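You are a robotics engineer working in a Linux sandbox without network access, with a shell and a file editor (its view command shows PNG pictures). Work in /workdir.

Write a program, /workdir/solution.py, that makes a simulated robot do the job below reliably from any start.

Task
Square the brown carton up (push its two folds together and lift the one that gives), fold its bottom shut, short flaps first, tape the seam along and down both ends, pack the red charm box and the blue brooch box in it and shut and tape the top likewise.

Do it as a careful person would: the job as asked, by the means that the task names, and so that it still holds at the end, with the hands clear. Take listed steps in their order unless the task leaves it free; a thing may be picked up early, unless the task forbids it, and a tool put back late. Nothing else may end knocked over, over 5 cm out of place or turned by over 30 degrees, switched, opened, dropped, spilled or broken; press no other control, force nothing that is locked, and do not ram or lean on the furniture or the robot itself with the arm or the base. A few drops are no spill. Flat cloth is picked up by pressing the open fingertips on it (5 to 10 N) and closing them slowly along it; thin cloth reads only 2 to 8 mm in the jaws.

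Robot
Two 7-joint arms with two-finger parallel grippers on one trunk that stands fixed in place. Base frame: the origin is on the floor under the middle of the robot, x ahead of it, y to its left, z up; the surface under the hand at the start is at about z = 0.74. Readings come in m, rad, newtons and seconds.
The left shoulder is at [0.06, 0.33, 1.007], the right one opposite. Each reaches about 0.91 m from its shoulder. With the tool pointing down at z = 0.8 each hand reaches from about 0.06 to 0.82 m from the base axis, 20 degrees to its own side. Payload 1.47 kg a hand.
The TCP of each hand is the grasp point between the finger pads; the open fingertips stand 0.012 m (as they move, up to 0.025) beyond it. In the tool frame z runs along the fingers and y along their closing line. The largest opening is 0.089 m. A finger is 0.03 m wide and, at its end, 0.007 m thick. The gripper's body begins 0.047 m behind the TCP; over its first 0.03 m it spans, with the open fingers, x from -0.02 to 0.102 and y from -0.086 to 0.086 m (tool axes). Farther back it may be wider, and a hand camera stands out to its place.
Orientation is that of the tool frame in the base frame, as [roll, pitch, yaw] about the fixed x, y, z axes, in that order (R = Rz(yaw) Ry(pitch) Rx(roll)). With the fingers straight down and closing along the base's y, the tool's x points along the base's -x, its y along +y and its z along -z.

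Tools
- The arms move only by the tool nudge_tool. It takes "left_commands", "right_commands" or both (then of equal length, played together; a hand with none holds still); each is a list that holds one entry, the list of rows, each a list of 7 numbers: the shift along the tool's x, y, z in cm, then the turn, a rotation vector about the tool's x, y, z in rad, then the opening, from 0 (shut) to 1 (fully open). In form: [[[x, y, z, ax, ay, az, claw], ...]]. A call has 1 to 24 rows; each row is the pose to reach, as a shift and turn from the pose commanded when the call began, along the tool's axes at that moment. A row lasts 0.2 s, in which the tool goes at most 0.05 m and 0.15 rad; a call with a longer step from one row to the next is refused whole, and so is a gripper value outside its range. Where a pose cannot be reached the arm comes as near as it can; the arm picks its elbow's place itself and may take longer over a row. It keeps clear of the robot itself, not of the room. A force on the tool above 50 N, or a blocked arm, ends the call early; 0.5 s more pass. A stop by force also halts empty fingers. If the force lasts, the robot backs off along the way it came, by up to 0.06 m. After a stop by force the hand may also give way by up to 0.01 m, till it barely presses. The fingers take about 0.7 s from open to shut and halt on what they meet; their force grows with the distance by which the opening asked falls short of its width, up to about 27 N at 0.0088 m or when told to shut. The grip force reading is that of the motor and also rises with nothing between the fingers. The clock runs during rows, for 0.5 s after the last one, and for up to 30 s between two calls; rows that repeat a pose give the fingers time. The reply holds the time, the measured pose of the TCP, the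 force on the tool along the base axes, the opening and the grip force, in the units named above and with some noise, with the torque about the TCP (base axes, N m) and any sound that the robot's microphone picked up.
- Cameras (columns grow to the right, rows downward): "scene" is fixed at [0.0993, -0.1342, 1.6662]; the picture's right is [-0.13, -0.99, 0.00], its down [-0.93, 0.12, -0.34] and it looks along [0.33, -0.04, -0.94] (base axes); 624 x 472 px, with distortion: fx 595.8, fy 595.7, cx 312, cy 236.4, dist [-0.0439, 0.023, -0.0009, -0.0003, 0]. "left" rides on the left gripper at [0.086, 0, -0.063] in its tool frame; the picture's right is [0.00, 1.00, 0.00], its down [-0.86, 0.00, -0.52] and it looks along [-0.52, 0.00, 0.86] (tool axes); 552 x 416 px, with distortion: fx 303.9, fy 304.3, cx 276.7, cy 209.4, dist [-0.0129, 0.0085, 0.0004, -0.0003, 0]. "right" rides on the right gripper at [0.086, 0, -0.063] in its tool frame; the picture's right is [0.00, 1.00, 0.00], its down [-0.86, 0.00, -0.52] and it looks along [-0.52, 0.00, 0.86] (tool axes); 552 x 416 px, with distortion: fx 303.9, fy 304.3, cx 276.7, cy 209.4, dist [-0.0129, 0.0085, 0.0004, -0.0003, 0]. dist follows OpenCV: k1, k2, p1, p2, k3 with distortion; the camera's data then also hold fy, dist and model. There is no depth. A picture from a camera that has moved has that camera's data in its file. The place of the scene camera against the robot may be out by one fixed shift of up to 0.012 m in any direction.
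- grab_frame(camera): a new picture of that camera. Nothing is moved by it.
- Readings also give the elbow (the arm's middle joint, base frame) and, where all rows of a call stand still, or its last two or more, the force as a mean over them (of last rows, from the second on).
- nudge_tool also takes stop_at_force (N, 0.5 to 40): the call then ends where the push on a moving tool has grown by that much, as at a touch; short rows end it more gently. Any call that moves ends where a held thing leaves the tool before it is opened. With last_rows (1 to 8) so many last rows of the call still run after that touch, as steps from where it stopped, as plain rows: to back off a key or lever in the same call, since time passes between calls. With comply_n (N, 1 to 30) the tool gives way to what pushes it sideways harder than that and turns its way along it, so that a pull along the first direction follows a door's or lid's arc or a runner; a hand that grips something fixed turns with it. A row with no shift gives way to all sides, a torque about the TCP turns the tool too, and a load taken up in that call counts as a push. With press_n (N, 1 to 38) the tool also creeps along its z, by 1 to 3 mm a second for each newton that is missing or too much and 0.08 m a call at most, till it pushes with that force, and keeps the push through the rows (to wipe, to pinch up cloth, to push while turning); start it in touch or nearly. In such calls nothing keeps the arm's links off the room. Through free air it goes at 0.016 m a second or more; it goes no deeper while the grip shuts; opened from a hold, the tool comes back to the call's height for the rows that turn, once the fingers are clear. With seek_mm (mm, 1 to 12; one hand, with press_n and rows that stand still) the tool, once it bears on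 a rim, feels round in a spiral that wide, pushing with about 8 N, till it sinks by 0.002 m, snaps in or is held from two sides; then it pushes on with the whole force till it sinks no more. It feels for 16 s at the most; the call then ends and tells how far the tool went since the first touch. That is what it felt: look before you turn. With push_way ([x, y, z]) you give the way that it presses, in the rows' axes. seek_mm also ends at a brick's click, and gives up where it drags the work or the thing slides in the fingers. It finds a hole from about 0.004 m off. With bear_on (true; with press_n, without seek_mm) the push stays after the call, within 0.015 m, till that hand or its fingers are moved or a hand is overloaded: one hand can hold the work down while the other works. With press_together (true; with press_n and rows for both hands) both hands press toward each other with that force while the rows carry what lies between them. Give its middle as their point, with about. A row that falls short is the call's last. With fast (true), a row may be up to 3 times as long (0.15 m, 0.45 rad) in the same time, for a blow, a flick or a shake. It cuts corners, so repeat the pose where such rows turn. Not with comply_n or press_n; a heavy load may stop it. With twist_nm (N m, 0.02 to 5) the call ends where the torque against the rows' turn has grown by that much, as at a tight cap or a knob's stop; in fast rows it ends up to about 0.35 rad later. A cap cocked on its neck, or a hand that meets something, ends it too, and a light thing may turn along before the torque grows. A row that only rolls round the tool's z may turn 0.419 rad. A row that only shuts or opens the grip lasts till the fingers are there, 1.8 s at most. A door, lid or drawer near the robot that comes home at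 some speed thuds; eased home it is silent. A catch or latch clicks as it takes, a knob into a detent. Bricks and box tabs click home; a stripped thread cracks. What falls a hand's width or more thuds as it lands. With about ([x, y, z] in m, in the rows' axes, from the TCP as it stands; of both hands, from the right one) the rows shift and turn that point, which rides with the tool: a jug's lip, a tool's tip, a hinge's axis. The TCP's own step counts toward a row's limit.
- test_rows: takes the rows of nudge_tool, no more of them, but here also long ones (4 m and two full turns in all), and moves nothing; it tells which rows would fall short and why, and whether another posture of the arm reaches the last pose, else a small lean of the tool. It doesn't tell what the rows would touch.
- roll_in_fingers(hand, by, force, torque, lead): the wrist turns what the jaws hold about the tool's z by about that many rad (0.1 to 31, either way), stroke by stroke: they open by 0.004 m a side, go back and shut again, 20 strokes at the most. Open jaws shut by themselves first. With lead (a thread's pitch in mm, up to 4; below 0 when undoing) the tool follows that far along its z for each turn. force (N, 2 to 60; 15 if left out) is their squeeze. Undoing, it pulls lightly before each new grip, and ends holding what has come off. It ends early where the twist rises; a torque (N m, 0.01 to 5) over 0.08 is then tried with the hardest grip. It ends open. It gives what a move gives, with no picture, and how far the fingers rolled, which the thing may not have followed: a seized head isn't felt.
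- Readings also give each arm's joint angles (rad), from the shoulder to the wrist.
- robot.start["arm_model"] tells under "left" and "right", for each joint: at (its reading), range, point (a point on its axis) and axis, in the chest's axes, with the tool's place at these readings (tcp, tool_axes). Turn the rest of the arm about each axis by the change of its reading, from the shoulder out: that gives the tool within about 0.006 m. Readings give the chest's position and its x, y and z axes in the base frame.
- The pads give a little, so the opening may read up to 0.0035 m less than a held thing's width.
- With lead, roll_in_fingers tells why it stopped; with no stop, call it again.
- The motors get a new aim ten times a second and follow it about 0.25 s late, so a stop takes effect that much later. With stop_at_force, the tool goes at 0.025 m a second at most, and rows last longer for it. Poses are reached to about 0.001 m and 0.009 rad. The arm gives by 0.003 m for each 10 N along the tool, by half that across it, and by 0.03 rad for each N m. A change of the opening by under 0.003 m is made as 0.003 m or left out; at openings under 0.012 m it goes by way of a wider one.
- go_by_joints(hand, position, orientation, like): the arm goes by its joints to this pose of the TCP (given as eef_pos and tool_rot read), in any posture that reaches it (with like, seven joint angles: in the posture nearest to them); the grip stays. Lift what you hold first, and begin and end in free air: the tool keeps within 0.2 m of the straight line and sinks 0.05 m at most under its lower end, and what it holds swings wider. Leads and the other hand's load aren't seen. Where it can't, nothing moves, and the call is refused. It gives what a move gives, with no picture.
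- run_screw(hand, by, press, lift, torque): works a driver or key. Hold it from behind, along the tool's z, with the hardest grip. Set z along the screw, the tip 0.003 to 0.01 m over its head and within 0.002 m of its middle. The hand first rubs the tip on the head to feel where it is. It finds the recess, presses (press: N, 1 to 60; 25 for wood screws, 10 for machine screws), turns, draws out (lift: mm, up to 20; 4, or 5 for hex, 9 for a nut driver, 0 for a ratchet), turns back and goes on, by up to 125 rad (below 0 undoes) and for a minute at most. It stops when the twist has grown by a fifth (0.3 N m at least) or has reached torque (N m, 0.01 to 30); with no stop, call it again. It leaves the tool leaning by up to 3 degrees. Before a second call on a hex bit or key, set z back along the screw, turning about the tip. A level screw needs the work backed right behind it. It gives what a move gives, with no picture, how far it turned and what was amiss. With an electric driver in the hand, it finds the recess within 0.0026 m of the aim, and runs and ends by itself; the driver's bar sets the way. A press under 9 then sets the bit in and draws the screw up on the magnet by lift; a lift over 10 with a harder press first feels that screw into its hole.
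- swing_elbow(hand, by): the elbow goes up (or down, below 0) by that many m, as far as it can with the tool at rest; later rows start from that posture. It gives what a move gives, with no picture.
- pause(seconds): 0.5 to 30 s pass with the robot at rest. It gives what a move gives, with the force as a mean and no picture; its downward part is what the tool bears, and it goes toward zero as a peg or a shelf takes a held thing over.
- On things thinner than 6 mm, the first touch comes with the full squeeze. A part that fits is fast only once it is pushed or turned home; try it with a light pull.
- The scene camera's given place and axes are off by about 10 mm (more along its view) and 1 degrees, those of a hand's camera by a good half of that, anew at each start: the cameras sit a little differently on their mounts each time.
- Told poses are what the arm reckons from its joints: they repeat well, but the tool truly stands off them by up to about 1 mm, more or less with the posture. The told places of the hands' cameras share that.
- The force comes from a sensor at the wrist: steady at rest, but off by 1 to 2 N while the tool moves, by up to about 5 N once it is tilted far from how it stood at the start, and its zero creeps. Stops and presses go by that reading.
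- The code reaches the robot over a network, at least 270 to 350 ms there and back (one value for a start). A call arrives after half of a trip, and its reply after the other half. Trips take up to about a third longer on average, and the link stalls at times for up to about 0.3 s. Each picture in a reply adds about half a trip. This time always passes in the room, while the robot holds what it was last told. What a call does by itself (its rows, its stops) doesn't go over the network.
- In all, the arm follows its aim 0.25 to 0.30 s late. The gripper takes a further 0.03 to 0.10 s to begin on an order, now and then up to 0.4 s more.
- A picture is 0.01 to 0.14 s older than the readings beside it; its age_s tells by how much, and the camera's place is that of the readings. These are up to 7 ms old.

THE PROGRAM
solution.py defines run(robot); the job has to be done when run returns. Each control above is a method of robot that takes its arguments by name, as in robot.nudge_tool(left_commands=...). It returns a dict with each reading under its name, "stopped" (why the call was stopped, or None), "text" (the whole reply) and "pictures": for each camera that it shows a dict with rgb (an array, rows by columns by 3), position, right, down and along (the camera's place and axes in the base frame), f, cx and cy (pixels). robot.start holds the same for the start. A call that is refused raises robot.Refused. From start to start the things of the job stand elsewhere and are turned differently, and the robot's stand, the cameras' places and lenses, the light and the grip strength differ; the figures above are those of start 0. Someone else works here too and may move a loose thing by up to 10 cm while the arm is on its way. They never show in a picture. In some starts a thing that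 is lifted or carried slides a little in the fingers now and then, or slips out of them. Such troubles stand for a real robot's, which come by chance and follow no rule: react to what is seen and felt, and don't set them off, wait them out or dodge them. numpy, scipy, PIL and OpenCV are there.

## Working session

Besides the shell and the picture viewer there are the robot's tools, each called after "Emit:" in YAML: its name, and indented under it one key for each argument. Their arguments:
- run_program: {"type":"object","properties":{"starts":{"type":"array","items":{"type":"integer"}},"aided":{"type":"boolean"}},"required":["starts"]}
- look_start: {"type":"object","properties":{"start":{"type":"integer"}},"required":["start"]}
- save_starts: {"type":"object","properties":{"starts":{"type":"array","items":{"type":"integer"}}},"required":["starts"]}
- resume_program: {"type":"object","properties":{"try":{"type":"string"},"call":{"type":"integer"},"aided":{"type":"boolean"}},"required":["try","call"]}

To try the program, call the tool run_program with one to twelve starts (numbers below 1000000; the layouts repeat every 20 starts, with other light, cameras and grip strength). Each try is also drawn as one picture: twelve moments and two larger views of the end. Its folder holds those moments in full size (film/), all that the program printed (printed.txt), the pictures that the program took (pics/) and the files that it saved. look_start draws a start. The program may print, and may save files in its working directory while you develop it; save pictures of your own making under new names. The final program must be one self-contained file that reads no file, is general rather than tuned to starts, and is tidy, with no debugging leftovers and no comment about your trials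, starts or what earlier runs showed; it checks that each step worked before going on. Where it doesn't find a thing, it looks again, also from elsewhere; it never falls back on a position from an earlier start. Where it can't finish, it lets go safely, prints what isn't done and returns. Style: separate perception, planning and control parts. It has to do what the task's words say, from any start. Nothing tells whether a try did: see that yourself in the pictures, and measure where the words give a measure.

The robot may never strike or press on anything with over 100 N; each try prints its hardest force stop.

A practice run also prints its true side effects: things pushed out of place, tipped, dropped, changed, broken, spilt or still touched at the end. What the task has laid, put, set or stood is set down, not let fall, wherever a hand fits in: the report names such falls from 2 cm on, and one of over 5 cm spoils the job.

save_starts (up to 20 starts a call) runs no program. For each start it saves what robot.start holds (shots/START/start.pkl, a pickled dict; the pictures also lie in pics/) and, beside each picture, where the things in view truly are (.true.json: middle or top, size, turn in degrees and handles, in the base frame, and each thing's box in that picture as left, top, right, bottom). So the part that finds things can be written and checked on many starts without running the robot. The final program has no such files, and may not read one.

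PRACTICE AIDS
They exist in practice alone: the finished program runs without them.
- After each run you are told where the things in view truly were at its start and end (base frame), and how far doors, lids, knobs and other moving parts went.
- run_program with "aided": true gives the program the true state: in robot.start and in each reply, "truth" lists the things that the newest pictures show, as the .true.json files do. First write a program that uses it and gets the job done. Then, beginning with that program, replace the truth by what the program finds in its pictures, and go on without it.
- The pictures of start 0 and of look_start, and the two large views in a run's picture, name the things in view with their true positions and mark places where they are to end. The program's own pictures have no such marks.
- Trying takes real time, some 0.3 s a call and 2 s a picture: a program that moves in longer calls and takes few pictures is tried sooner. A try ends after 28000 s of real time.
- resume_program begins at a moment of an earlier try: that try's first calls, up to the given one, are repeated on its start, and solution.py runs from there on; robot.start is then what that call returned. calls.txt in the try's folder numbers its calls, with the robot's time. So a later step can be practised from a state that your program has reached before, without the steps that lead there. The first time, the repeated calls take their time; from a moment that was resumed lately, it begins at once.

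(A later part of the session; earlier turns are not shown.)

Emit:
run_program:
  starts: [263,264,265,266,267,268,269,270,271,272,273,279]

```text
start 263: the program ran to its end; ended at 1197 s after 668 calls; force stops 0; side effects: none; picture: runs/114_start263/film.png
truly, at the start (base frame, m): brown carton middle [0.545, -0.128, 0.742], turned -96.0 degrees; red charm box middle [0.623, 0.004, 0.755], turned -94.0 degrees; brown carton inside top [0.501, -0.124, 0.818], turned -96.0 degrees; blue brooch box middle [0.608, 0.129, 0.757], turned 67.0 degrees; brown carton back bottom flap middle [0.442, -0.269, 0.751], turned to 0.0 degrees (shut 90.0, open 0.0); brown carton back wall middle [0.53, -0.277, 0.751], turned to 178.0 degrees (shut 90.0, open 0.0); brown carton front bottom flap middle [0.457, -0.119, 0.742], turned to 0.0 degrees (shut 90.0, open 0.0); brown carton left bottom flap middle [0.463, -0.09, 0.748], turned to 0.0 degrees (shut 90.0, open 0.0); brown carton back top flap middle [0.619, -0.286, 0.751], turned to 0.0 degrees (shut 90.0, open 0.0); brown carton left wall middle [0.548, -0.098, 0.748], turned to 2.0 degrees (shut 90.0, open 0.0); brown carton front top flap middle [0.633, -0.137, 0.742], turned to 0.0 degrees (shut 90.0, open 0.0); brown carton left top flap middle [0.632, -0.106, 0.748], turned to 0.0 degrees (shut 90.0, open 0.0); red tape gun middle [0.543, -0.492, 0.769], turned -1.0 degrees
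truly, at the end (base frame, m): brown carton middle [0.532, -0.302, 0.792], turned -157.0 degrees; brown carton right top flap middle [0.435, -0.259, 0.839], turned to 90.0 degrees (shut 90.0, open 0.0); brown carton front top flap middle [0.517, -0.267, 0.843], turned to 90.3 degrees (shut 90.0, open 0.0)
truly, parts that move: brown carton back bottom flap turns from 90 (shut) to 0 (open) degrees: 0 at the start, -1 to 90.7 on the way, 90 at the end; brown carton back wall turns from 90 (shut) to 0 (open) degrees: 178 at the start, 45 to 178 on the way, 92.6 at the end; brown carton front bottom flap turns from 90 (shut) to 0 (open) degrees: 0 at the start, -2.2 to 90.3 on the way, 90 at the end; brown carton left bottom flap turns from 90 (shut) to 0 (open) degrees: 0 at the start, 0 to 127 on the way, 89.7 at the end; brown carton back top flap turns from 90 (shut) to 0 (open) degrees: 0 at the start, -0.4 to 90.3 on the way, 90.3 at the end; brown carton left wall turns from 90 (shut) to 0 (open) degrees: 2 at the start, 2 to 135 on the way, 87.4 at the end; brown carton front top flap turns from 90 (shut) to 0 (open) degrees: 0 at the start, -2.3 to 90.3 on the way, 90.3 at the end; brown carton left top flap turns from 90 (shut) to 0 (open) degrees: 0 at the start, 0 to 126.8 on the way, 90 at the end

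start 264: the program ran to its end; ended at 1167 s after 628 calls; force stops 0; side effects: none; picture: runs/114_start264/film.png
truly, at the start (base frame, m): brown carton middle [0.495, -0.067, 0.742], turned 13.0 degrees; red charm box middle [0.659, 0.211, 0.755], turned -99.0 degrees; brown carton inside top [0.505, -0.111, 0.818], turned 13.0 degrees; blue brooch box middle [0.507, 0.159, 0.757], turned -141.0 degrees; brown carton left bottom flap middle [0.485, -0.157, 0.748], turned to 0.0 degrees (shut 90.0, open 0.0); brown carton front bottom flap middle [0.515, -0.154, 0.742], turned to 0.0 degrees (shut 90.0, open 0.0); brown carton left wall middle [0.466, -0.074, 0.748], turned to 2.0 degrees (shut 90.0, open 0.0); red tape gun middle [0.591, -0.352, 0.769], turned 9.0 degrees; brown carton left top flap middle [0.447, 0.009, 0.748], turned to 0.0 degrees (shut 90.0, open 0.0); brown carton front top flap middle [0.475, 0.019, 0.742], turned to 0.0 degrees (shut 90.0, open 0.0); brown carton back bottom flap middle [0.661, -0.12, 0.751], turned to 0.0 degrees (shut 90.0, open 0.0); brown carton back top flap middle [0.621, 0.053, 0.751], turned to 0.0 degrees (shut 90.0, open 0.0); brown carton back wall middle [0.641, -0.033, 0.751], turned to 178.0 degrees (shut 90.0, open 0.0)
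truly, at the end (base frame, m): brown carton middle [0.506, -0.009, 0.792], turned 169.0 degrees; brown carton right top flap middle [0.451, 0.081, 0.839], turned to 90.0 degrees (shut 90.0, open 0.0); brown carton back top flap middle [0.522, 0.105, 0.843], turned to 90.3 degrees (shut 90.0, open 0.0); brown carton front top flap middle [0.514, 0.028, 0.843], turned to 90.3 degrees (shut 90.0, open 0.0); brown carton right wall middle [0.413, 0.087, 0.792], turned to 87.4 degrees (shut 90.0, open 0.0); brown carton back wall middle [0.53, 0.142, 0.792], turned to 92.6 degrees (shut 90.0, open 0.0); brown carton left top flap middle [0.585, 0.052, 0.839], turned to 90.0 degrees (shut 90.0, open 0.0)
truly, parts that move: brown carton left bottom flap turns from 90 (shut) to 0 (open) degrees: 0 at the start, 0 to 130 on the way, 89.7 at the end; brown carton front bottom flap turns from 90 (shut) to 0 (open) degrees: 0 at the start, -0.1 to 90.7 on the way, 90.1 at the end; brown carton left wall turns from 90 (shut) to 0 (open) degrees: 2 at the start, 2 to 135 on the way, 87.4 at the end; brown carton left top flap turns from 90 (shut) to 0 (open) degrees: 0 at the start, 0 to 127.7 on the way, 90 at the end; brown carton front top flap turns from 90 (shut) to 0 (open) degrees: 0 at the start, -1.7 to 90.7 on the way, 90.3 at the end; brown carton back bottom flap turns from 90 (shut) to 0 (open) degrees: 0 at the start, -2.4 to 90.3 on the way, 90.1 at the end; brown carton back top flap turns from 90 (shut) to 0 (open) degrees: 0 at the start, -2.3 to 90.3 on the way, 90.3 at the end; brown carton back wall turns from 90 (shut) to 0 (open) degrees: 178 at the start, 45 to 178 on the way, 92.6 at the end

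start 265: the program ran to its end; ended at 1188 s after 643 calls; force stops 0; side effects: none; picture: runs/114_start265/film.png
truly, at the start (base frame, m): brown carton middle [0.524, 0.029, 0.742], turned -59.0 degrees; red charm box middle [0.627, 0.24, 0.755], turned 77.0 degrees; brown carton inside top [0.486, 0.006, 0.818], turned -59.0 degrees; blue brooch box middle [0.431, 0.202, 0.757], turned -111.0 degrees; brown carton left top flap middle [0.582, 0.098, 0.748], turned to 0.0 degrees (shut 90.0, open 0.0); brown carton back bottom flap middle [0.524, -0.145, 0.751], turned to 0.0 degrees (shut 90.0, open 0.0); brown carton left wall middle [0.509, 0.055, 0.748], turned to 2.0 degrees (shut 90.0, open 0.0); brown carton front top flap middle [0.601, 0.074, 0.742], turned to 0.0 degrees (shut 90.0, open 0.0); brown carton front bottom flap middle [0.448, -0.016, 0.742], turned to 0.0 degrees (shut 90.0, open 0.0); brown carton left bottom flap middle [0.436, 0.012, 0.748], turned to 0.0 degrees (shut 90.0, open 0.0); brown carton back wall middle [0.601, -0.1, 0.751], turned to 178.0 degrees (shut 90.0, open 0.0); red tape gun middle [0.563, -0.372, 0.769], turned 6.0 degrees; brown carton back top flap middle [0.677, -0.055, 0.751], turned to 0.0 degrees (shut 90.0, open 0.0)
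truly, at the end (base frame, m): brown carton middle [0.531, -0.027, 0.792], turned 171.0 degrees; brown carton right top flap middle [0.472, 0.061, 0.839], turned to 90.0 degrees (shut 90.0, open 0.0); brown carton back top flap middle [0.542, 0.088, 0.843], turned to 90.3 degrees (shut 90.0, open 0.0); brown carton right wall middle [0.434, 0.065, 0.792], turned to 87.4 degrees (shut 90.0, open 0.0); brown carton front top flap middle [0.537, 0.011, 0.843], turned to 90.3 degrees (shut 90.0, open 0.0); brown carton back wall middle [0.548, 0.126, 0.792], turned to 92.6 degrees (shut 90.0, open 0.0)
truly, parts that move: brown carton left top flap turns from 90 (shut) to 0 (open) degrees: 0 at the start, 0 to 128.9 on the way, 90 at the end; brown carton back bottom flap turns from 90 (shut) to 0 (open) degrees: 0 at the start, -2.2 to 90.3 on the way, 90 at the end; brown carton left wall turns from 90 (shut) to 0 (open) degrees: 2 at the start, 2 to 135 on the way, 87.4 at the end; brown carton front top flap turns from 90 (shut) to 0 (open) degrees: 0 at the start, -2.3 to 90.3 on the way, 90.3 at the end; brown carton front bottom flap turns from 90 (shut) to 0 (open) degrees: 0 at the start, -0.2 to 90.7 on the way, 90.1 at the end; brown carton left bottom flap turns from 90 (shut) to 0 (open) degrees: 0 at the start, 0 to 129.4 on the way, 89.7 at the end; brown carton back wall turns from 90 (shut) to 0 (open) degrees: 178 at the start, 45 to 178 on the way, 92.6 at the end; brown carton back top flap turns from 90 (shut) to 0 (open) degrees: 0 at the start, -0.1 to 90.3 on the way, 90.3 at the end

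start 266: the program ran to its end; ended at 1105 s after 623 calls; force stops 0; side effects: none; picture: runs/114_start266/film.png
truly, at the start (base frame, m): brown carton middle [0.494, -0.018, 0.742], turned -98.0 degrees; red charm box middle [0.604, 0.224, 0.755], turned 6.0 degrees; brown carton inside top [0.45, -0.012, 0.818], turned -98.0 degrees; blue brooch box middle [0.35, 0.183, 0.757], turned -128.0 degrees; brown carton back top flap middle [0.562, -0.178, 0.751], turned to 0.0 degrees (shut 90.0, open 0.0); red tape gun middle [0.499, -0.37, 0.769], turned 9.0 degrees; brown carton back wall middle [0.474, -0.167, 0.751], turned to 178.0 degrees (shut 90.0, open 0.0); carton leaflet middle [0.784, -0.069, 0.873], turned -86.0 degrees; brown carton front top flap middle [0.582, -0.03, 0.742], turned to 0.0 degrees (shut 90.0, open 0.0); brown carton back bottom flap middle [0.386, -0.155, 0.751], turned to 0.0 degrees (shut 90.0, open 0.0); brown carton left top flap middle [0.582, 0.0, 0.748], turned to 0.0 degrees (shut 90.0, open 0.0); brown carton left wall middle [0.498, 0.012, 0.748], turned to 2.0 degrees (shut 90.0, open 0.0); brown carton left bottom flap middle [0.414, 0.023, 0.748], turned to 0.0 degrees (shut 90.0, open 0.0); brown carton front bottom flap middle [0.406, -0.006, 0.742], turned to 0.0 degrees (shut 90.0, open 0.0)
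truly, at the end (base frame, m): brown carton middle [0.462, -0.085, 0.792], turned 28.0 degrees; brown carton left top flap middle [0.44, -0.182, 0.839], turned to 90.0 degrees (shut 90.0, open 0.0); brown carton back top flap middle [0.522, -0.183, 0.843], turned to 90.3 degrees (shut 90.0, open 0.0); brown carton left wall middle [0.407, -0.201, 0.792], turned to 87.7 degrees (shut 90.0, open 0.0); red tape gun middle [0.496, -0.366, 0.769], turned 11.0 degrees
truly, parts that move: brown carton back top flap turns from 90 (shut) to 0 (open) degrees: 0 at the start, -0.1 to 90.3 on the way, 90.3 at the end; brown carton back wall turns from 90 (shut) to 0 (open) degrees: 178 at the start, 45 to 178 on the way, 92.3 at the end; brown carton front top flap turns from 90 (shut) to 0 (open) degrees: 0 at the start, -2.3 to 90.7 on the way, 90.3 at the end; brown carton back bottom flap turns from 90 (shut) to 0 (open) degrees: 0 at the start, -0.2 to 90.3 on the way, 90.1 at the end; brown carton left top flap turns from 90 (shut) to 0 (open) degrees: 0 at the start, 0 to 128.7 on the way, 90 at the end; brown carton left wall turns from 90 (shut) to 0 (open) degrees: 2 at the start, 2 to 135 on the way, 87.7 at the end; brown carton left bottom flap turns from 90 (shut) to 0 (open) degrees: 0 at the start, 0 to 131.5 on the way, 89.9 at the end; brown carton front bottom flap turns from 90 (shut) to 0 (open) degrees: 0 at the start, -2.2 to 90.7 on the way, 90.1 at the end

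start 267: the program ran to its end; ended at 1189 s after 651 calls; force stops 0; side effects: none; picture: runs/114_start267/film.png
truly, at the start (base frame, m): brown carton middle [0.53, -0.108, 0.742], turned -94.0 degrees; red charm box middle [0.533, 0.141, 0.755], turned 62.0 degrees; brown carton inside top [0.485, -0.104, 0.818], turned -94.0 degrees; blue brooch box middle [0.403, 0.087, 0.757], turned 12.0 degrees; brown carton back bottom flap middle [0.431, -0.251, 0.751], turned to 0.0 degrees (shut 90.0, open 0.0); brown carton front bottom flap middle [0.441, -0.101, 0.742], turned to 0.0 degrees (shut 90.0, open 0.0); brown carton left bottom flap middle [0.447, -0.071, 0.748], turned to 0.0 degrees (shut 90.0, open 0.0); brown carton back wall middle [0.519, -0.257, 0.751], turned to 178.0 degrees (shut 90.0, open 0.0); brown carton left wall middle [0.532, -0.078, 0.748], turned to 2.0 degrees (shut 90.0, open 0.0); brown carton back top flap middle [0.608, -0.264, 0.751], turned to 0.0 degrees (shut 90.0, open 0.0); brown carton front top flap middle [0.619, -0.114, 0.742], turned to 0.0 degrees (shut 90.0, open 0.0); brown carton left top flap middle [0.617, -0.084, 0.748], turned to 0.0 degrees (shut 90.0, open 0.0); red tape gun middle [0.562, -0.443, 0.769], turned 7.0 degrees; carton leaflet middle [0.778, -0.107, 0.873], turned -80.0 degrees
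truly, at the end (base frame, m): brown carton middle [0.462, -0.12, 0.792], turned 25.0 degrees; brown carton left top flap middle [0.435, -0.216, 0.839], turned to 90.0 degrees (shut 90.0, open 0.0); brown carton back top flap middle [0.517, -0.222, 0.843], turned to 90.3 degrees (shut 90.0, open 0.0)
truly, parts that move: brown carton back bottom flap turns from 90 (shut) to 0 (open) degrees: 0 at the start, -2.2 to 90.3 on the way, 90.1 at the end; brown carton front bottom flap turns from 90 (shut) to 0 (open) degrees: 0 at the start, -0.6 to 90.7 on the way, 90.1 at the end; brown carton left bottom flap turns from 90 (shut) to 0 (open) degrees: 0 at the start, 0 to 135.2 on the way, 89.9 at the end; brown carton back wall turns from 90 (shut) to 0 (open) degrees: 178 at the start, 45 to 178 on the way, 92.6 at the end; brown carton left wall turns from 90 (shut) to 0 (open) degrees: 2 at the start, 2 to 135 on the way, 87.4 at the end; brown carton back top flap turns from 90 (shut) to 0 (open) degrees: 0 at the start, 0 to 90.3 on the way, 90.3 at the end; brown carton front top flap turns from 90 (shut) to 0 (open) degrees: 0 at the start, -2.2 to 90.7 on the way, 90.3 at the end; brown carton left top flap turns from 90 (shut) to 0 (open) degrees: 0 at the start, 0 to 127.5 on the way, 90 at the end

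start 268: the program ran to its end; ended at 1178 s after 637 calls; force stops 0; side effects: none; picture: runs/114_start268/film.png
truly, at the start (base frame, m): brown carton middle [0.466, -0.007, 0.742], turned -120.0 degrees; red charm box middle [0.63, 0.189, 0.755], turned -105.0 degrees; brown carton inside top [0.428, 0.016, 0.818], turned -120.0 degrees; blue brooch box middle [0.429, 0.218, 0.757], turned -57.0 degrees; brown carton back wall middle [0.39, -0.136, 0.751], turned to 178.0 degrees (shut 90.0, open 0.0); brown carton back bottom flap middle [0.314, -0.091, 0.751], turned to 0.0 degrees (shut 90.0, open 0.0); brown carton left bottom flap middle [0.408, 0.062, 0.748], turned to 0.0 degrees (shut 90.0, open 0.0); brown carton back top flap middle [0.467, -0.181, 0.751], turned to 0.0 degrees (shut 90.0, open 0.0); brown carton front bottom flap middle [0.39, 0.038, 0.742], turned to 0.0 degrees (shut 90.0, open 0.0); brown carton left wall middle [0.482, 0.019, 0.748], turned to 2.0 degrees (shut 90.0, open 0.0); brown carton front top flap middle [0.543, -0.052, 0.742], turned to 0.0 degrees (shut 90.0, open 0.0); brown carton left top flap middle [0.555, -0.024, 0.748], turned to 0.0 degrees (shut 90.0, open 0.0); red tape gun middle [0.451, -0.38, 0.769], turned 4.0 degrees; carton leaflet middle [0.754, -0.138, 0.873], turned -90.0 degrees
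truly, at the end (base frame, m): brown carton middle [0.431, -0.06, 0.792], turned 31.0 degrees; red tape gun middle [0.449, -0.382, 0.769], turned 6.0 degrees; brown carton left top flap middle [0.414, -0.159, 0.839], turned to 90.0 degrees (shut 90.0, open 0.0); brown carton back top flap middle [0.497, -0.156, 0.843], turned to 90.3 degrees (shut 90.0, open 0.0)
truly, parts that move: brown carton back wall turns from 90 (shut) to 0 (open) degrees: 178 at the start, 45 to 178 on the way, 92.6 at the end; brown carton back bottom flap turns from 90 (shut) to 0 (open) degrees: 0 at the start, -1.4 to 90.3 on the way, 90 at the end; brown carton left bottom flap turns from 90 (shut) to 0 (open) degrees: 0 at the start, 0 to 131.3 on the way, 89.8 at the end; brown carton back top flap turns from 90 (shut) to 0 (open) degrees: 0 at the start, 0 to 90.3 on the way, 90.3 at the end; brown carton front bottom flap turns from 90 (shut) to 0 (open) degrees: 0 at the start, -2.3 to 90.7 on the way, 90.1 at the end; brown carton left wall turns from 90 (shut) to 0 (open) degrees: 2 at the start, 2 to 135 on the way, 87.4 at the end; brown carton front top flap turns from 90 (shut) to 0 (open) degrees: 0 at the start, -2.3 to 90.6 on the way, 90.3 at the end; brown carton left top flap turns from 90 (shut) to 0 (open) degrees: 0 at the start, 0 to 128.9 on the way, 90 at the end

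start 269: the program ran to its end; ended at 998 s after 542 calls; force stops 0; side effects: none; picture: runs/114_start269/film.png
truly, at the start (base frame, m): brown carton middle [0.436, -0.104, 0.742], turned -100.0 degrees; red charm box middle [0.484, 0.108, 0.755], turned -163.0 degrees; brown carton inside top [0.392, -0.096, 0.818], turned -100.0 degrees; blue brooch box middle [0.372, 0.112, 0.757], turned 60.0 degrees; brown carton back top flap middle [0.496, -0.268, 0.751], turned to 0.0 degrees (shut 90.0, open 0.0); brown carton front top flap middle [0.523, -0.12, 0.742], turned to 0.0 degrees (shut 90.0, open 0.0); brown carton back wall middle [0.409, -0.252, 0.751], turned to 178.0 degrees (shut 90.0, open 0.0); carton leaflet middle [0.764, -0.152, 0.873], turned -83.0 degrees; brown carton left top flap middle [0.525, -0.09, 0.748], turned to 0.0 degrees (shut 90.0, open 0.0); red tape gun middle [0.502, -0.469, 0.769], turned 12.0 degrees; brown carton left wall middle [0.441, -0.075, 0.748], turned to 2.0 degrees (shut 90.0, open 0.0); brown carton left bottom flap middle [0.357, -0.06, 0.748], turned to 0.0 degrees (shut 90.0, open 0.0); brown carton back bottom flap middle [0.321, -0.236, 0.751], turned to 0.0 degrees (shut 90.0, open 0.0); brown carton right bottom flap middle [0.32, -0.266, 0.744], turned to -0.0 degrees (shut 90.0, open 0.0); brown carton front bottom flap middle [0.348, -0.089, 0.742], turned to 0.0 degrees (shut 90.0, open 0.0)
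truly, at the end (base frame, m): brown carton middle [0.421, -0.024, 0.792], turned -9.0 degrees; blue brooch box middle [0.412, 0.081, 0.757], turned 38.0 degrees; brown carton front top flap middle [0.421, -0.024, 0.881], turned to -0.3 degrees (shut 90.0, open 0.0); brown carton left top flap middle [0.307, -0.084, 0.877], turned to 0.0 degrees (shut 90.0, open 0.0); brown carton front bottom flap middle [0.415, -0.062, 0.742], turned to 90.2 degrees (shut 90.0, open 0.0); brown carton left wall middle [0.307, -0.084, 0.792], turned to 87.4 degrees (shut 90.0, open 0.0); brown carton right top flap middle [0.517, -0.117, 0.877], turned to 0.9 degrees (shut 90.0, open 0.0); brown carton right wall middle [0.518, -0.117, 0.792], turned to 87.4 degrees (shut 90.0, open 0.0); brown carton back top flap middle [0.403, -0.176, 0.881], turned to 0.7 degrees (shut 90.0, open 0.0); brown carton back wall middle [0.403, -0.177, 0.792], turned to 92.6 degrees (shut 90.0, open 0.0); carton leaflet middle [0.764, -0.152, 0.873], turned -83.0 degrees; red tape gun middle [0.504, -0.477, 0.769], turned 13.0 degrees
truly, parts that move: brown carton back top flap turns from 90 (shut) to 0 (open) degrees: 0 at the start, 0 to 2.1 on the way, 0.7 at the end; brown carton front top flap turns from 90 (shut) to 0 (open) degrees: 0 at the start, -2.3 to 1 on the way, -0.3 at the end; brown carton back wall turns from 90 (shut) to 0 (open) degrees: 178 at the start, 45 to 178 on the way, 92.6 at the end; brown carton left top flap turns from 90 (shut) to 0 (open) degrees: 0 at the start, 0 to 0 on the way, 0 at the end; brown carton left wall turns from 90 (shut) to 0 (open) degrees: 2 at the start, 2 to 135 on the way, 87.4 at the end; brown carton left bottom flap turns from 90 (shut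) to 0 (open) degrees: 0 at the start, 0 to 134.7 on the way, 89.9 at the end; brown carton back bottom flap turns from 90 (shut) to 0 (open) degrees: 0 at the start, -2.3 to 90.3 on the way, 90.2 at the end; brown carton right bottom flap turns from 90 (shut) to 0 (open) degrees: -0 at the start, -0 to 124.2 on the way, 89.9 at the end
Could not tape the bottom yet: the hand lost what it held
Could not pack the red box yet: an arm found no way out
Could not pack the red box yet: an arm found no way out
Could not pack the red box yet: an arm found no way out
Could not pack the red box yet: an arm found no way out
Could not pack the blue box yet: an arm found no way out
Could not pack the blue box yet: the left arm did not get through: stopped (left hand): the held thing left the tool; the commanded pose is now the measured one
Could not pack the blue box yet: an arm found no way out
Could not pack the blue box yet: an arm found no way out
Could not pack the blue box yet: an arm found no way out
Not done: pack the blue box; fold the top's short flaps; fold the top's long flaps; take the tape gun; tape the top; put the tape gun back

start 270: the program ran to its end; ended at 1255 s after 666 calls; force stops 0; side effects: none; picture: runs/114_start270/film.png
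truly, at the start (base frame, m): brown carton middle [0.574, -0.146, 0.742], turned -86.0 degrees; red charm box middle [0.607, 0.099, 0.755], turned -118.0 degrees; brown carton inside top [0.53, -0.149, 0.818], turned -86.0 degrees; blue brooch box middle [0.48, 0.111, 0.757], turned -8.0 degrees; brown carton left bottom flap middle [0.487, -0.122, 0.748], turned to 0.0 degrees (shut 90.0, open 0.0); brown carton front bottom flap middle [0.486, -0.153, 0.742], turned to 0.0 degrees (shut 90.0, open 0.0); brown carton back bottom flap middle [0.498, -0.302, 0.751], turned to 0.0 degrees (shut 90.0, open 0.0); brown carton left wall middle [0.572, -0.116, 0.748], turned to 2.0 degrees (shut 90.0, open 0.0); brown carton back wall middle [0.586, -0.295, 0.751], turned to 178.0 degrees (shut 90.0, open 0.0); brown carton left top flap middle [0.657, -0.109, 0.748], turned to 0.0 degrees (shut 90.0, open 0.0); brown carton front top flap middle [0.663, -0.139, 0.742], turned to 0.0 degrees (shut 90.0, open 0.0); brown carton back top flap middle [0.675, -0.288, 0.751], turned to 0.0 degrees (shut 90.0, open 0.0); red tape gun middle [0.559, -0.473, 0.769], turned 6.0 degrees; carton leaflet middle [0.821, -0.101, 0.873], turned -91.0 degrees
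truly, at the end (base frame, m): brown carton middle [0.443, -0.129, 0.792], turned 28.0 degrees; brown carton left top flap middle [0.42, -0.227, 0.839], turned to 90.0 degrees (shut 90.0, open 0.0)
truly, parts that move: brown carton left bottom flap turns from 90 (shut) to 0 (open) degrees: 0 at the start, 0 to 127.7 on the way, 89.8 at the end; brown carton front bottom flap turns from 90 (shut) to 0 (open) degrees: 0 at the start, -2.3 to 90.3 on the way, 90.1 at the end; brown carton back bottom flap turns from 90 (shut) to 0 (open) degrees: 0 at the start, -0.1 to 90.3 on the way, 90 at the end; brown carton left wall turns from 90 (shut) to 0 (open) degrees: 2 at the start, 2 to 135 on the way, 87.4 at the end; brown carton back wall turns from 90 (shut) to 0 (open) degrees: 178 at the start, 45 to 178 on the way, 92.6 at the end; brown carton left top flap turns from 90 (shut) to 0 (open) degrees: 0 at the start, 0 to 128.3 on the way, 90 at the end; brown carton front top flap turns from 90 (shut) to 0 (open) degrees: 0 at the start, -1.7 to 90.3 on the way, 90.3 at the end; brown carton back top flap turns from 90 (shut) to 0 (open) degrees: 0 at the start, -3.2 to 90.3 on the way, 90.3 at the end
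Could not pack the blue box yet: an arm found no way out
Could not pack the blue box yet: an arm found no way out

start 271: the program ran to its end; ended at 1222 s after 637 calls; force stops 0; side effects: none; picture: runs/114_start271/film.png
truly, at the start (base frame, m): brown carton middle [0.494, 0.012, 0.742], turned -84.0 degrees; red charm box middle [0.572, 0.202, 0.755], turned -132.0 degrees; brown carton inside top [0.45, 0.007, 0.818], turned -84.0 degrees; blue brooch box middle [0.422, 0.249, 0.757], turned -45.0 degrees; brown carton back bottom flap middle [0.422, -0.147, 0.751], turned to 0.0 degrees (shut 90.0, open 0.0); brown carton left wall middle [0.491, 0.041, 0.748], turned to 2.0 degrees (shut 90.0, open 0.0); brown carton left bottom flap middle [0.407, 0.033, 0.748], turned to 0.0 degrees (shut 90.0, open 0.0); brown carton back wall middle [0.51, -0.138, 0.751], turned to 178.0 degrees (shut 90.0, open 0.0); brown carton front bottom flap middle [0.406, 0.002, 0.742], turned to 0.0 degrees (shut 90.0, open 0.0); brown carton left top flap middle [0.576, 0.05, 0.748], turned to 0.0 degrees (shut 90.0, open 0.0); brown carton front top flap middle [0.583, 0.021, 0.742], turned to 0.0 degrees (shut 90.0, open 0.0); brown carton back top flap middle [0.598, -0.128, 0.751], turned to 0.0 degrees (shut 90.0, open 0.0); red tape gun middle [0.566, -0.346, 0.769], turned 11.0 degrees
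truly, at the end (base frame, m): brown carton middle [0.518, -0.015, 0.792], turned 171.0 degrees; brown carton right top flap middle [0.459, 0.074, 0.839], turned to 90.0 degrees (shut 90.0, open 0.0); brown carton back top flap middle [0.529, 0.1, 0.843], turned to 90.3 degrees (shut 90.0, open 0.0); brown carton right wall middle [0.421, 0.078, 0.792], turned to 87.4 degrees (shut 90.0, open 0.0); brown carton back wall middle [0.535, 0.138, 0.792], turned to 92.6 degrees (shut 90.0, open 0.0); brown carton front top flap middle [0.524, 0.023, 0.843], turned to 90.3 degrees (shut 90.0, open 0.0)
truly, parts that move: brown carton back bottom flap turns from 90 (shut) to 0 (open) degrees: 0 at the start, -0.1 to 90.7 on the way, 90.1 at the end; brown carton left wall turns from 90 (shut) to 0 (open) degrees: 2 at the start, 2 to 135 on the way, 87.4 at the end; brown carton left bottom flap turns from 90 (shut) to 0 (open) degrees: 0 at the start, 0 to 127.2 on the way, 89.7 at the end; brown carton back wall turns from 90 (shut) to 0 (open) degrees: 178 at the start, 45 to 178 on the way, 92.6 at the end; brown carton front bottom flap turns from 90 (shut) to 0 (open) degrees: 0 at the start, -2.5 to 90.5 on the way, 90.1 at the end; brown carton left top flap turns from 90 (shut) to 0 (open) degrees: 0 at the start, 0 to 126.7 on the way, 90 at the end; brown carton front top flap turns from 90 (shut) to 0 (open) degrees: 0 at the start, -2.4 to 90.7 on the way, 90.3 at the end; brown carton back top flap turns from 90 (shut) to 0 (open) degrees: 0 at the start, -0.6 to 90.3 on the way, 90.3 at the end

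start 272: the program ran to its end; ended at 1264 s after 685 calls; force stops 0; side effects: none; picture: runs/114_start272/film.png
truly, at the start (base frame, m): brown carton middle [0.522, -0.129, 0.742], turned -114.0 degrees; red charm box middle [0.547, 0.11, 0.755], turned 18.0 degrees; brown carton inside top [0.481, -0.111, 0.818], turned -114.0 degrees; blue brooch box middle [0.37, 0.041, 0.757], turned 8.0 degrees; brown carton back bottom flap middle [0.381, -0.231, 0.751], turned to 0.0 degrees (shut 90.0, open 0.0); brown carton back wall middle [0.462, -0.266, 0.751], turned to 178.0 degrees (shut 90.0, open 0.0); brown carton back top flap middle [0.544, -0.302, 0.751], turned to 0.0 degrees (shut 90.0, open 0.0); brown carton front bottom flap middle [0.441, -0.094, 0.742], turned to 0.0 degrees (shut 90.0, open 0.0); brown carton left bottom flap middle [0.456, -0.068, 0.748], turned to 0.0 degrees (shut 90.0, open 0.0); brown carton left wall middle [0.534, -0.102, 0.748], turned to 2.0 degrees (shut 90.0, open 0.0); red tape gun middle [0.454, -0.466, 0.769], turned -1.0 degrees; brown carton front top flap middle [0.604, -0.165, 0.742], turned to 0.0 degrees (shut 90.0, open 0.0); brown carton left top flap middle [0.612, -0.136, 0.748], turned to 0.0 degrees (shut 90.0, open 0.0); carton leaflet middle [0.76, -0.229, 0.873], turned -97.0 degrees
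truly, at the end (base frame, m): brown carton middle [0.411, -0.198, 0.792], turned 23.0 degrees; brown carton left top flap middle [0.38, -0.293, 0.839], turned to 90.0 degrees (shut 90.0, open 0.0); brown carton back top flap middle [0.462, -0.302, 0.843], turned to 90.3 degrees (shut 90.0, open 0.0); red tape gun middle [0.452, -0.466, 0.769], turned 1.0 degrees; brown carton left wall middle [0.345, -0.309, 0.792], turned to 87.4 degrees (shut 90.0, open 0.0); brown carton front top flap middle [0.426, -0.234, 0.843], turned to 90.3 degrees (shut 90.0, open 0.0); brown carton back wall middle [0.477, -0.337, 0.792], turned to 92.6 degrees (shut 90.0, open 0.0)
truly, parts that move: brown carton back bottom flap turns from 90 (shut) to 0 (open) degrees: 0 at the start, -2.3 to 90.7 on the way, 90 at the end; brown carton back wall turns from 90 (shut) to 0 (open) degrees: 178 at the start, 45 to 178 on the way, 92.6 at the end; brown carton back top flap turns from 90 (shut) to 0 (open) degrees: 0 at the start, -1.8 to 90.3 on the way, 90.3 at the end; brown carton front bottom flap turns from 90 (shut) to 0 (open) degrees: 0 at the start, 0 to 90.3 on the way, 90.1 at the end; brown carton left bottom flap turns from 90 (shut) to 0 (open) degrees: 0 at the start, 0 to 128.6 on the way, 89.7 at the end; brown carton left wall turns from 90 (shut) to 0 (open) degrees: 2 at the start, 2 to 135 on the way, 87.4 at the end; brown carton front top flap turns from 90 (shut) to 0 (open) degrees: 0 at the start, -2.4 to 90.3 on the way, 90.3 at the end; brown carton left top flap turns from 90 (shut) to 0 (open) degrees: 0 at the start, 0 to 128.8 on the way, 90 at the end

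start 273: the program ran to its end; ended at 1322 s after 749 calls; force stops 0; side effects: none; picture: runs/114_start273/film.png
truly, at the start (base frame, m): brown carton middle [0.456, -0.121, 0.742], turned -80.0 degrees; red charm box middle [0.556, 0.121, 0.755], turned 121.0 degrees; brown carton inside top [0.412, -0.129, 0.818], turned -80.0 degrees; blue brooch box middle [0.359, 0.096, 0.757], turned 169.0 degrees; brown carton back top flap middle [0.57, -0.253, 0.751], turned to 0.0 degrees (shut 90.0, open 0.0); brown carton back wall middle [0.482, -0.269, 0.751], turned to 178.0 degrees (shut 90.0, open 0.0); brown carton back bottom flap middle [0.395, -0.285, 0.751], turned to 0.0 degrees (shut 90.0, open 0.0); brown carton right bottom flap middle [0.404, -0.314, 0.744], turned to -0.0 degrees (shut 90.0, open 0.0); brown carton front top flap middle [0.543, -0.106, 0.742], turned to 0.0 degrees (shut 90.0, open 0.0); carton leaflet middle [0.752, -0.096, 0.873], turned -88.0 degrees; red tape gun middle [0.468, -0.461, 0.769], turned 3.0 degrees; brown carton left top flap middle [0.534, -0.077, 0.748], turned to 0.0 degrees (shut 90.0, open 0.0); brown carton left wall middle [0.45, -0.092, 0.748], turned to 2.0 degrees (shut 90.0, open 0.0); brown carton front bottom flap middle [0.368, -0.137, 0.742], turned to 0.0 degrees (shut 90.0, open 0.0); brown carton left bottom flap middle [0.367, -0.107, 0.748], turned to 0.0 degrees (shut 90.0, open 0.0)
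truly, at the end (base frame, m): brown carton middle [0.398, -0.191, 0.792], turned 26.0 degrees; brown carton left top flap middle [0.371, -0.289, 0.839], turned to 90.0 degrees (shut 90.0, open 0.0); brown carton back top flap middle [0.451, -0.294, 0.843], turned to 90.3 degrees (shut 90.0, open 0.0); red tape gun middle [0.463, -0.462, 0.769], turned 5.0 degrees; brown carton left wall middle [0.337, -0.306, 0.792], turned to 88.7 degrees (shut 90.0, open 0.0); brown carton back wall middle [0.468, -0.328, 0.792], turned to 91.3 degrees (shut 90.0, open 0.0); brown carton front top flap middle [0.415, -0.226, 0.843], turned to 90.3 degrees (shut 90.0, open 0.0); brown carton right top flap middle [0.495, -0.231, 0.839], turned to 90.0 degrees (shut 90.0, open 0.0)
truly, parts that move: brown carton back top flap turns from 90 (shut) to 0 (open) degrees: 0 at the start, -1.9 to 90.3 on the way, 90.3 at the end; brown carton back wall turns from 90 (shut) to 0 (open) degrees: 178 at the start, 45 to 178 on the way, 91.3 at the end; brown carton back bottom flap turns from 90 (shut) to 0 (open) degrees: 0 at the start, -2.4 to 90.3 on the way, 90 at the end; brown carton right bottom flap turns from 90 (shut) to 0 (open) degrees: -0 at the start, -0 to 129.9 on the way, 89.7 at the end; brown carton front top flap turns from 90 (shut) to 0 (open) degrees: 0 at the start, -2.3 to 90.3 on the way, 90.3 at the end; brown carton left top flap turns from 90 (shut) to 0 (open) degrees: 0 at the start, 0 to 128.7 on the way, 90 at the end; brown carton left wall turns from 90 (shut) to 0 (open) degrees: 2 at the start, 2 to 135 on the way, 88.7 at the end; brown carton front bottom flap turns from 90 (shut) to 0 (open) degrees: 0 at the start, -0.2 to 90.7 on the way, 90.1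 at the end
Could not pack the blue box yet: stopped in row 5 (left hand): the held thing left the tool; the commanded pose is now the measured one
Could not pack the blue box yet: the left arm did not get through: stopped (left hand): the held thing left the tool; the commanded pose is now the measured one

start 279: the program ran to its end; ended at 1254 s after 666 calls; force stops 0; side effects: none; picture: runs/114_start279/film.png
truly, at the start (base frame, m): brown carton middle [0.44, -0.206, 0.742], turned -83.0 degrees; red charm box middle [0.503, 0.003, 0.755], turned 86.0 degrees; brown carton inside top [0.395, -0.211, 0.818], turned -83.0 degrees; blue brooch box middle [0.375, 0.026, 0.757], turned 56.0 degrees; brown carton back bottom flap middle [0.37, -0.365, 0.751], turned to 0.0 degrees (shut 90.0, open 0.0); brown carton back wall middle [0.458, -0.354, 0.751], turned to 178.0 degrees (shut 90.0, open 0.0); brown carton left top flap middle [0.52, -0.165, 0.748], turned to 0.0 degrees (shut 90.0, open 0.0); brown carton left wall middle [0.436, -0.176, 0.748], turned to 2.0 degrees (shut 90.0, open 0.0); brown carton back top flap middle [0.546, -0.343, 0.751], turned to 0.0 degrees (shut 90.0, open 0.0); red tape gun middle [0.446, -0.53, 0.769], turned -1.0 degrees; brown carton front bottom flap middle [0.351, -0.216, 0.742], turned to 0.0 degrees (shut 90.0, open 0.0); brown carton front top flap middle [0.528, -0.195, 0.742], turned to 0.0 degrees (shut 90.0, open 0.0); brown carton left bottom flap middle [0.352, -0.186, 0.748], turned to 0.0 degrees (shut 90.0, open 0.0); carton leaflet middle [0.767, -0.267, 0.873], turned -98.0 degrees
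truly, at the end (base frame, m): brown carton middle [0.42, -0.197, 0.792], turned 22.0 degrees; red tape gun middle [0.44, -0.536, 0.769], turned 3.0 degrees; brown carton left top flap middle [0.385, -0.294, 0.839], turned to 90.0 degrees (shut 90.0, open 0.0); brown carton back top flap middle [0.463, -0.304, 0.843], turned to 90.3 degrees (shut 90.0, open 0.0)
truly, parts that move: brown carton back bottom flap turns from 90 (shut) to 0 (open) degrees: 0 at the start, -2.3 to 90.3 on the way, 90 at the end; brown carton back wall turns from 90 (shut) to 0 (open) degrees: 178 at the start, 45 to 178 on the way, 90.1 at the end; brown carton left top flap turns from 90 (shut) to 0 (open) degrees: 0 at the start, 0 to 128 on the way, 90 at the end; brown carton left wall turns from 90 (shut) to 0 (open) degrees: 2 at the start, 2 to 135 on the way, 89.9 at the end; brown carton back top flap turns from 90 (shut) to 0 (open) degrees: 0 at the start, -1.8 to 90.3 on the way, 90.3 at the end; brown carton front bottom flap turns from 90 (shut) to 0 (open) degrees: 0 at the start, -0.1 to 90.7 on the way, 90.1 at the end; brown carton front top flap turns from 90 (shut) to 0 (open) degrees: 0 at the start, -2.3 to 90.6 on the way, 90.3 at the end; brown carton left bottom flap turns from 90 (shut) to 0 (open) degrees: 0 at the start, 0 to 137.5 on the way, 89.8 at the end
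```

```bash
cd /workdir && python3 dev/proof.py 114 proof114; cat runs/114_start269/printed.txt; tail -150 runs/114_start269/calls.txt | cut -c1-150; ls runs/114_start269 runs/114_start269/pics | tail -40
```

```text
Could not tape the bottom yet: the hand lost what it held
Could not pack the red box yet: an arm found no way out
Could not pack the red box yet: an arm found no way out
Could not pack the red box yet: an arm found no way out
Could not pack the red box yet: an arm found no way out
Could not pack the blue box yet: an arm found no way out
Could not pack the blue box yet: the left arm did not get through: stopped (left hand): the held thing left the tool; the commanded pose is now the measured one
Could not pack the blue box yet: an arm found no way out
Could not pack the blue box yet: an arm found no way out
Could not pack the blue box yet: an arm found no way out
Not done: pack the blue box; fold the top's short flaps; fold the top's long flaps; take the tape gun; tape the top; put the tape gun back
393 735.4 s nudge_tool
394 735.7 s grab_frame
395 736.2 s grab_frame
396 736.6 s grab_frame
397 739.9 s go_by_joints
398 741.9 s go_by_joints
399 743.8 s go_by_joints
400 746.0 s go_by_joints
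401 746.2 s grab_frame
402 746.7 s grab_frame
403 748.0 s nudge_tool
404 752.1 s nudge_tool
405 752.5 s grab_frame
406 752.9 s grab_frame
407 754.6 s nudge_tool
408 757.1 s nudge_tool
409 758.6 s go_by_joints
410 760.2 s go_by_joints
411 761.8 s go_by_joints
412 762.3 s grab_frame
413 762.7 s grab_frame
414 764.5 s go_by_joints
415 765.9 s go_by_joints
416 767.5 s go_by_joints
417 768.5 s go_by_joints
418 769.6 s nudge_tool
419 775.9 s nudge_tool
420 777.5 s go_by_joints
421 778.5 s go_by_joints
422 779.6 s nudge_tool
423 785.9 s nudge_tool
424 787.5 s go_by_joints
425 788.6 s go_by_joints
426 789.7 s nudge_tool
427 796.0 s nudge_tool
428 797.6 s go_by_joints
429 798.7 s go_by_joints
430 799.8 s nudge_tool
431 806.1 s nudge_tool
432 807.6 s go_by_joints
433 807.9 s grab_frame
434 808.4 s grab_frame
435 808.9 s grab_frame
436 811.3 s go_by_joints
437 812.9 s go_by_joints
438 814.4 s go_by_joints
439 814.6 s grab_frame
440 815.1 s grab_frame
441 816.5 s nudge_tool
442 816.8 s grab_frame
443 818.1 s nudge_tool
444 826.2 s nudge_tool
445 829.2 s nudge_tool
446 830.5 s nudge_tool
447 834.2 s nudge_tool
448 836.1 s go_by_joints
449 838.0 s go_by_joints
450 839.9 s go_by_joints
451 841.8 s go_by_joints
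452 843.7 s go_by_joints
453 845.4 s nudge_tool
454 845.7 s grab_frame
455 846.1 s grab_frame
456 846.6 s grab_frame
457 848.6 s go_by_joints
458 851.1 s go_by_joints
459 851.4 s grab_frame
460 853.2 s go_by_joints
461 854.9 s go_by_joints
462 857.4 s go_by_joints
463 859.3 s go_by_joints
464 861.2 s go_by_joints
465 861.7 s grab_frame
466 862.1 s grab_frame
467 864.2 s nudge_tool
468 868.3 s nudge_tool
469 868.6 s grab_frame
470 869.1 s grab_frame
471 871.4 s nudge_tool
472 873.9 s nudge_tool
473 875.5 s go_by_joints
474 877.0 s go_by_joints
475 878.6 s go_by_joints
476 880.8 s go_by_joints
477 882.5 s go_by_joints
478 882.8 s grab_frame
479 883.4 s grab_frame
480 886.0 s go_by_joints
481 887.5 s go_by_joints
482 889.0 s go_by_joints
483 890.4 s go_by_joints
484 891.9 s go_by_joints
485 893.0 s go_by_joints
486 894.0 s nudge_tool
487 900.3 s nudge_tool
488 901.9 s go_by_joints
489 902.2 s grab_frame
490 902.7 s grab_frame
491 903.2 s grab_frame
492 905.4 s go_by_joints
493 907.2 s nudge_tool
494 911.9 s nudge_tool
495 914.0 s go_by_joints
496 915.8 s go_by_joints
497 917.7 s go_by_joints
498 919.2 s nudge_tool
499 919.5 s grab_frame
500 920.0 s grab_frame
501 920.5 s grab_frame
502 924.1 s go_by_joints
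503 926.0 s go_by_joints
504 927.8 s go_by_joints
505 928.1 s grab_frame
506 928.6 s grab_frame
507 929.9 s nudge_tool
508 933.9 s nudge_tool
509 934.3 s grab_frame
510 934.8 s grab_frame
511 937.0 s nudge_tool
512 939.5 s nudge_tool
513 941.1 s go_by_joints
514 942.5 s go_by_joints
515 944.1 s go_by_joints
516 945.8 s go_by_joints
517 946.1 s grab_frame
518 946.5 s grab_frame
519 948.3 s go_by_joints
520 950.6 s go_by_joints
521 953.0 s go_by_joints
522 954.5 s go_by_joints
523 955.6 s go_by_joints
524 956.7 s nudge_tool
525 962.9 s nudge_tool
526 964.5 s go_by_joints
527 965.5 s go_by_joints
528 966.6 s nudge_tool
529 973.0 s nudge_tool
530 974.5 s go_by_joints
531 975.6 s go_by_joints
532 976.9 s nudge_tool
533 983.0 s nudge_tool
534 984.6 s go_by_joints
535 985.7 s go_by_joints
536 987.0 s go_by_joints
537 987.3 s grab_frame
538 988.6 s nudge_tool
539 991.4 s nudge_tool
540 993.8 s nudge_tool
541 995.3 s nudge_tool
542 997.6 s nudge_tool
496_left.json
496_left.png
502_scene.json
502_scene.png
503_left.json
503_left.png
506_scene.json
506_scene.png
507_left.json
507_left.png
515_scene.json
515_scene.png
516_left.json
516_left.png
526_scene.json
526_scene.png
527_left.json
527_left.png
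528_right.json
528_right.png
536_scene.json
536_scene.png
537_left.json
537_left.png
538_right.json
538_right.png
542_scene.json
542_scene.png
543_left.json
543_left.png
546_scene.json
546_scene.png
547_left.json
547_left.png
554_scene.json
554_scene.png
555_left.json
555_left.png
574_left.json
574_left.png
```

```bash
cd /workdir && cat src/75_mover.py
```

```text
class Mover:
    """Brings the arms through free air to where their work begins."""

    def __init__(self, hands, planner):
        self.hands, self.planner = hands, planner
        self.blocks = lambda: UNSEEN_ROOM
        self.middle = vec(0.5, -0.1, TABLE)
        self.cares = {side: () for side in SIDES}
        self.standing_by, self.lifted = {}, {}

    def routes(self, goals, order):
        hulls, routes = {side: self.hands.hull(side) for side in SIDES}, {}
        for side in order:
            (q, grip), load = goals[side], self.hands.load[side]
            hand = np.r_[hand_spheres(min(grip, self.hands.pose(side).grip)), load]
            routes[side] = self.planner.route(side, self.hands.joints(side), q, hand, self.blocks(),
                                              hulls[other(side)], self.cares[side])
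            if routes[side] is None:
                return None
            hulls[side] = self.hands.arms[side].hull(q, np.r_[hand_spheres(grip), load])
        return routes

    def reach(self, goals):
        """Go to postures and openings, given by side; tells whether there was a way."""
        routes = next(filter(None, (self.routes(goals, order) for order in itertools.permutations(goals))), {})
        for side, route in routes.items():
            grip = goals[side][1]
            self.hands.grip(side, min(grip, self.hands.aim[side].grip))
            for q in route:
                stop = self.hands.hop(side, q, LOADED_STRIDE if len(self.hands.load[side]) else STRIDE)
                if stop:
                    raise Setback(f"the {side} arm did not get through: {stop}")
            self.hands.grip(side, grip)
        return bool(routes)

    def point_camera(self, side, eye, target, rolls=range(-180, 180, 30)):
        """Bring a hand's camera to a viewpoint; tells whether there was a way."""
        load, needs = self.hands.load[side], self.cares[side][:1]
        grip = self.hands.aim[side].grip if len(load) else 1.0
        poses = [camera_pose(eye, target, roll, grip) for roll in rolls]
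        choices = [(pose,) for pose in poses if all(need(pose.p, pose.R) > 0 for need in needs)]
        tracks = choices and self.planner.tracks(side, lambda pose: {"hover": [pose]}, choices, self.blocks(),
                                                 load=load, near=self.hands.joints(side), seeds=8)
        return any(self.reach({side: (track.q[0], grip)}) for track in tracks[:4])

    def stands_by(self, side):
        postures = [known[side] for known in (self.standing_by, self.lifted) if side in known]
        return any(norm(self.hands.joints(side) - q) < 0.05 for q in postures)

    def retire(self, side, further=0.0):
        """Bring an arm out of the way, to where its camera overlooks the table.

        A load, which may slip, waits low over the place where it was lifted.
        """
        if side in self.lifted and not further and self.reach({side: (self.lifted[side], self.hands.aim[side].grip)}):
            return
        out = self.hands.arms[side].mirror
        for y, z in ((0.42, 1.22), (0.46, 1.3), (0.36, 1.36)):
            if self.point_camera(side, vec(0.36, self.middle[1] + out * (y + further), z), self.middle + UP * 0.08):
                self.standing_by[side] = self.hands.joints(side)
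                return

    def stand_by(self, *sides):
        """Each arm gets two tries, for the other may be in its way at first."""
        for side in 2 * (sides or SIDES):
            if not self.stands_by(side):
                self.retire(side)
        if not all(map(self.stands_by, sides or SIDES)):
            raise Setback("an arm found no way out")

    def give_way(self, side, track):
        """An arm that stands by goes further off if the other's work comes near it."""
        for further in (0.1, 0.2):
            if self.stands_by(side) and sphere_gap(track.centres, track.radii, *self.hands.hull(side)).min() < 0.04:
                self.retire(side, further)

    def begin(self, plan, thing):
        """Bring the hands of a plan to their first poses."""
        paths = plan.paths(thing)
        for side, track in plan.tracks.items():
            if other(side) not in paths:
                self.give_way(other(side), track)
        goals = {side: (track.q[0], paths[side]["hover"][0].grip) for side, track in plan.tracks.items()}
        if not self.reach(goals):
            raise Setback("there is no way to where the work begins")
```

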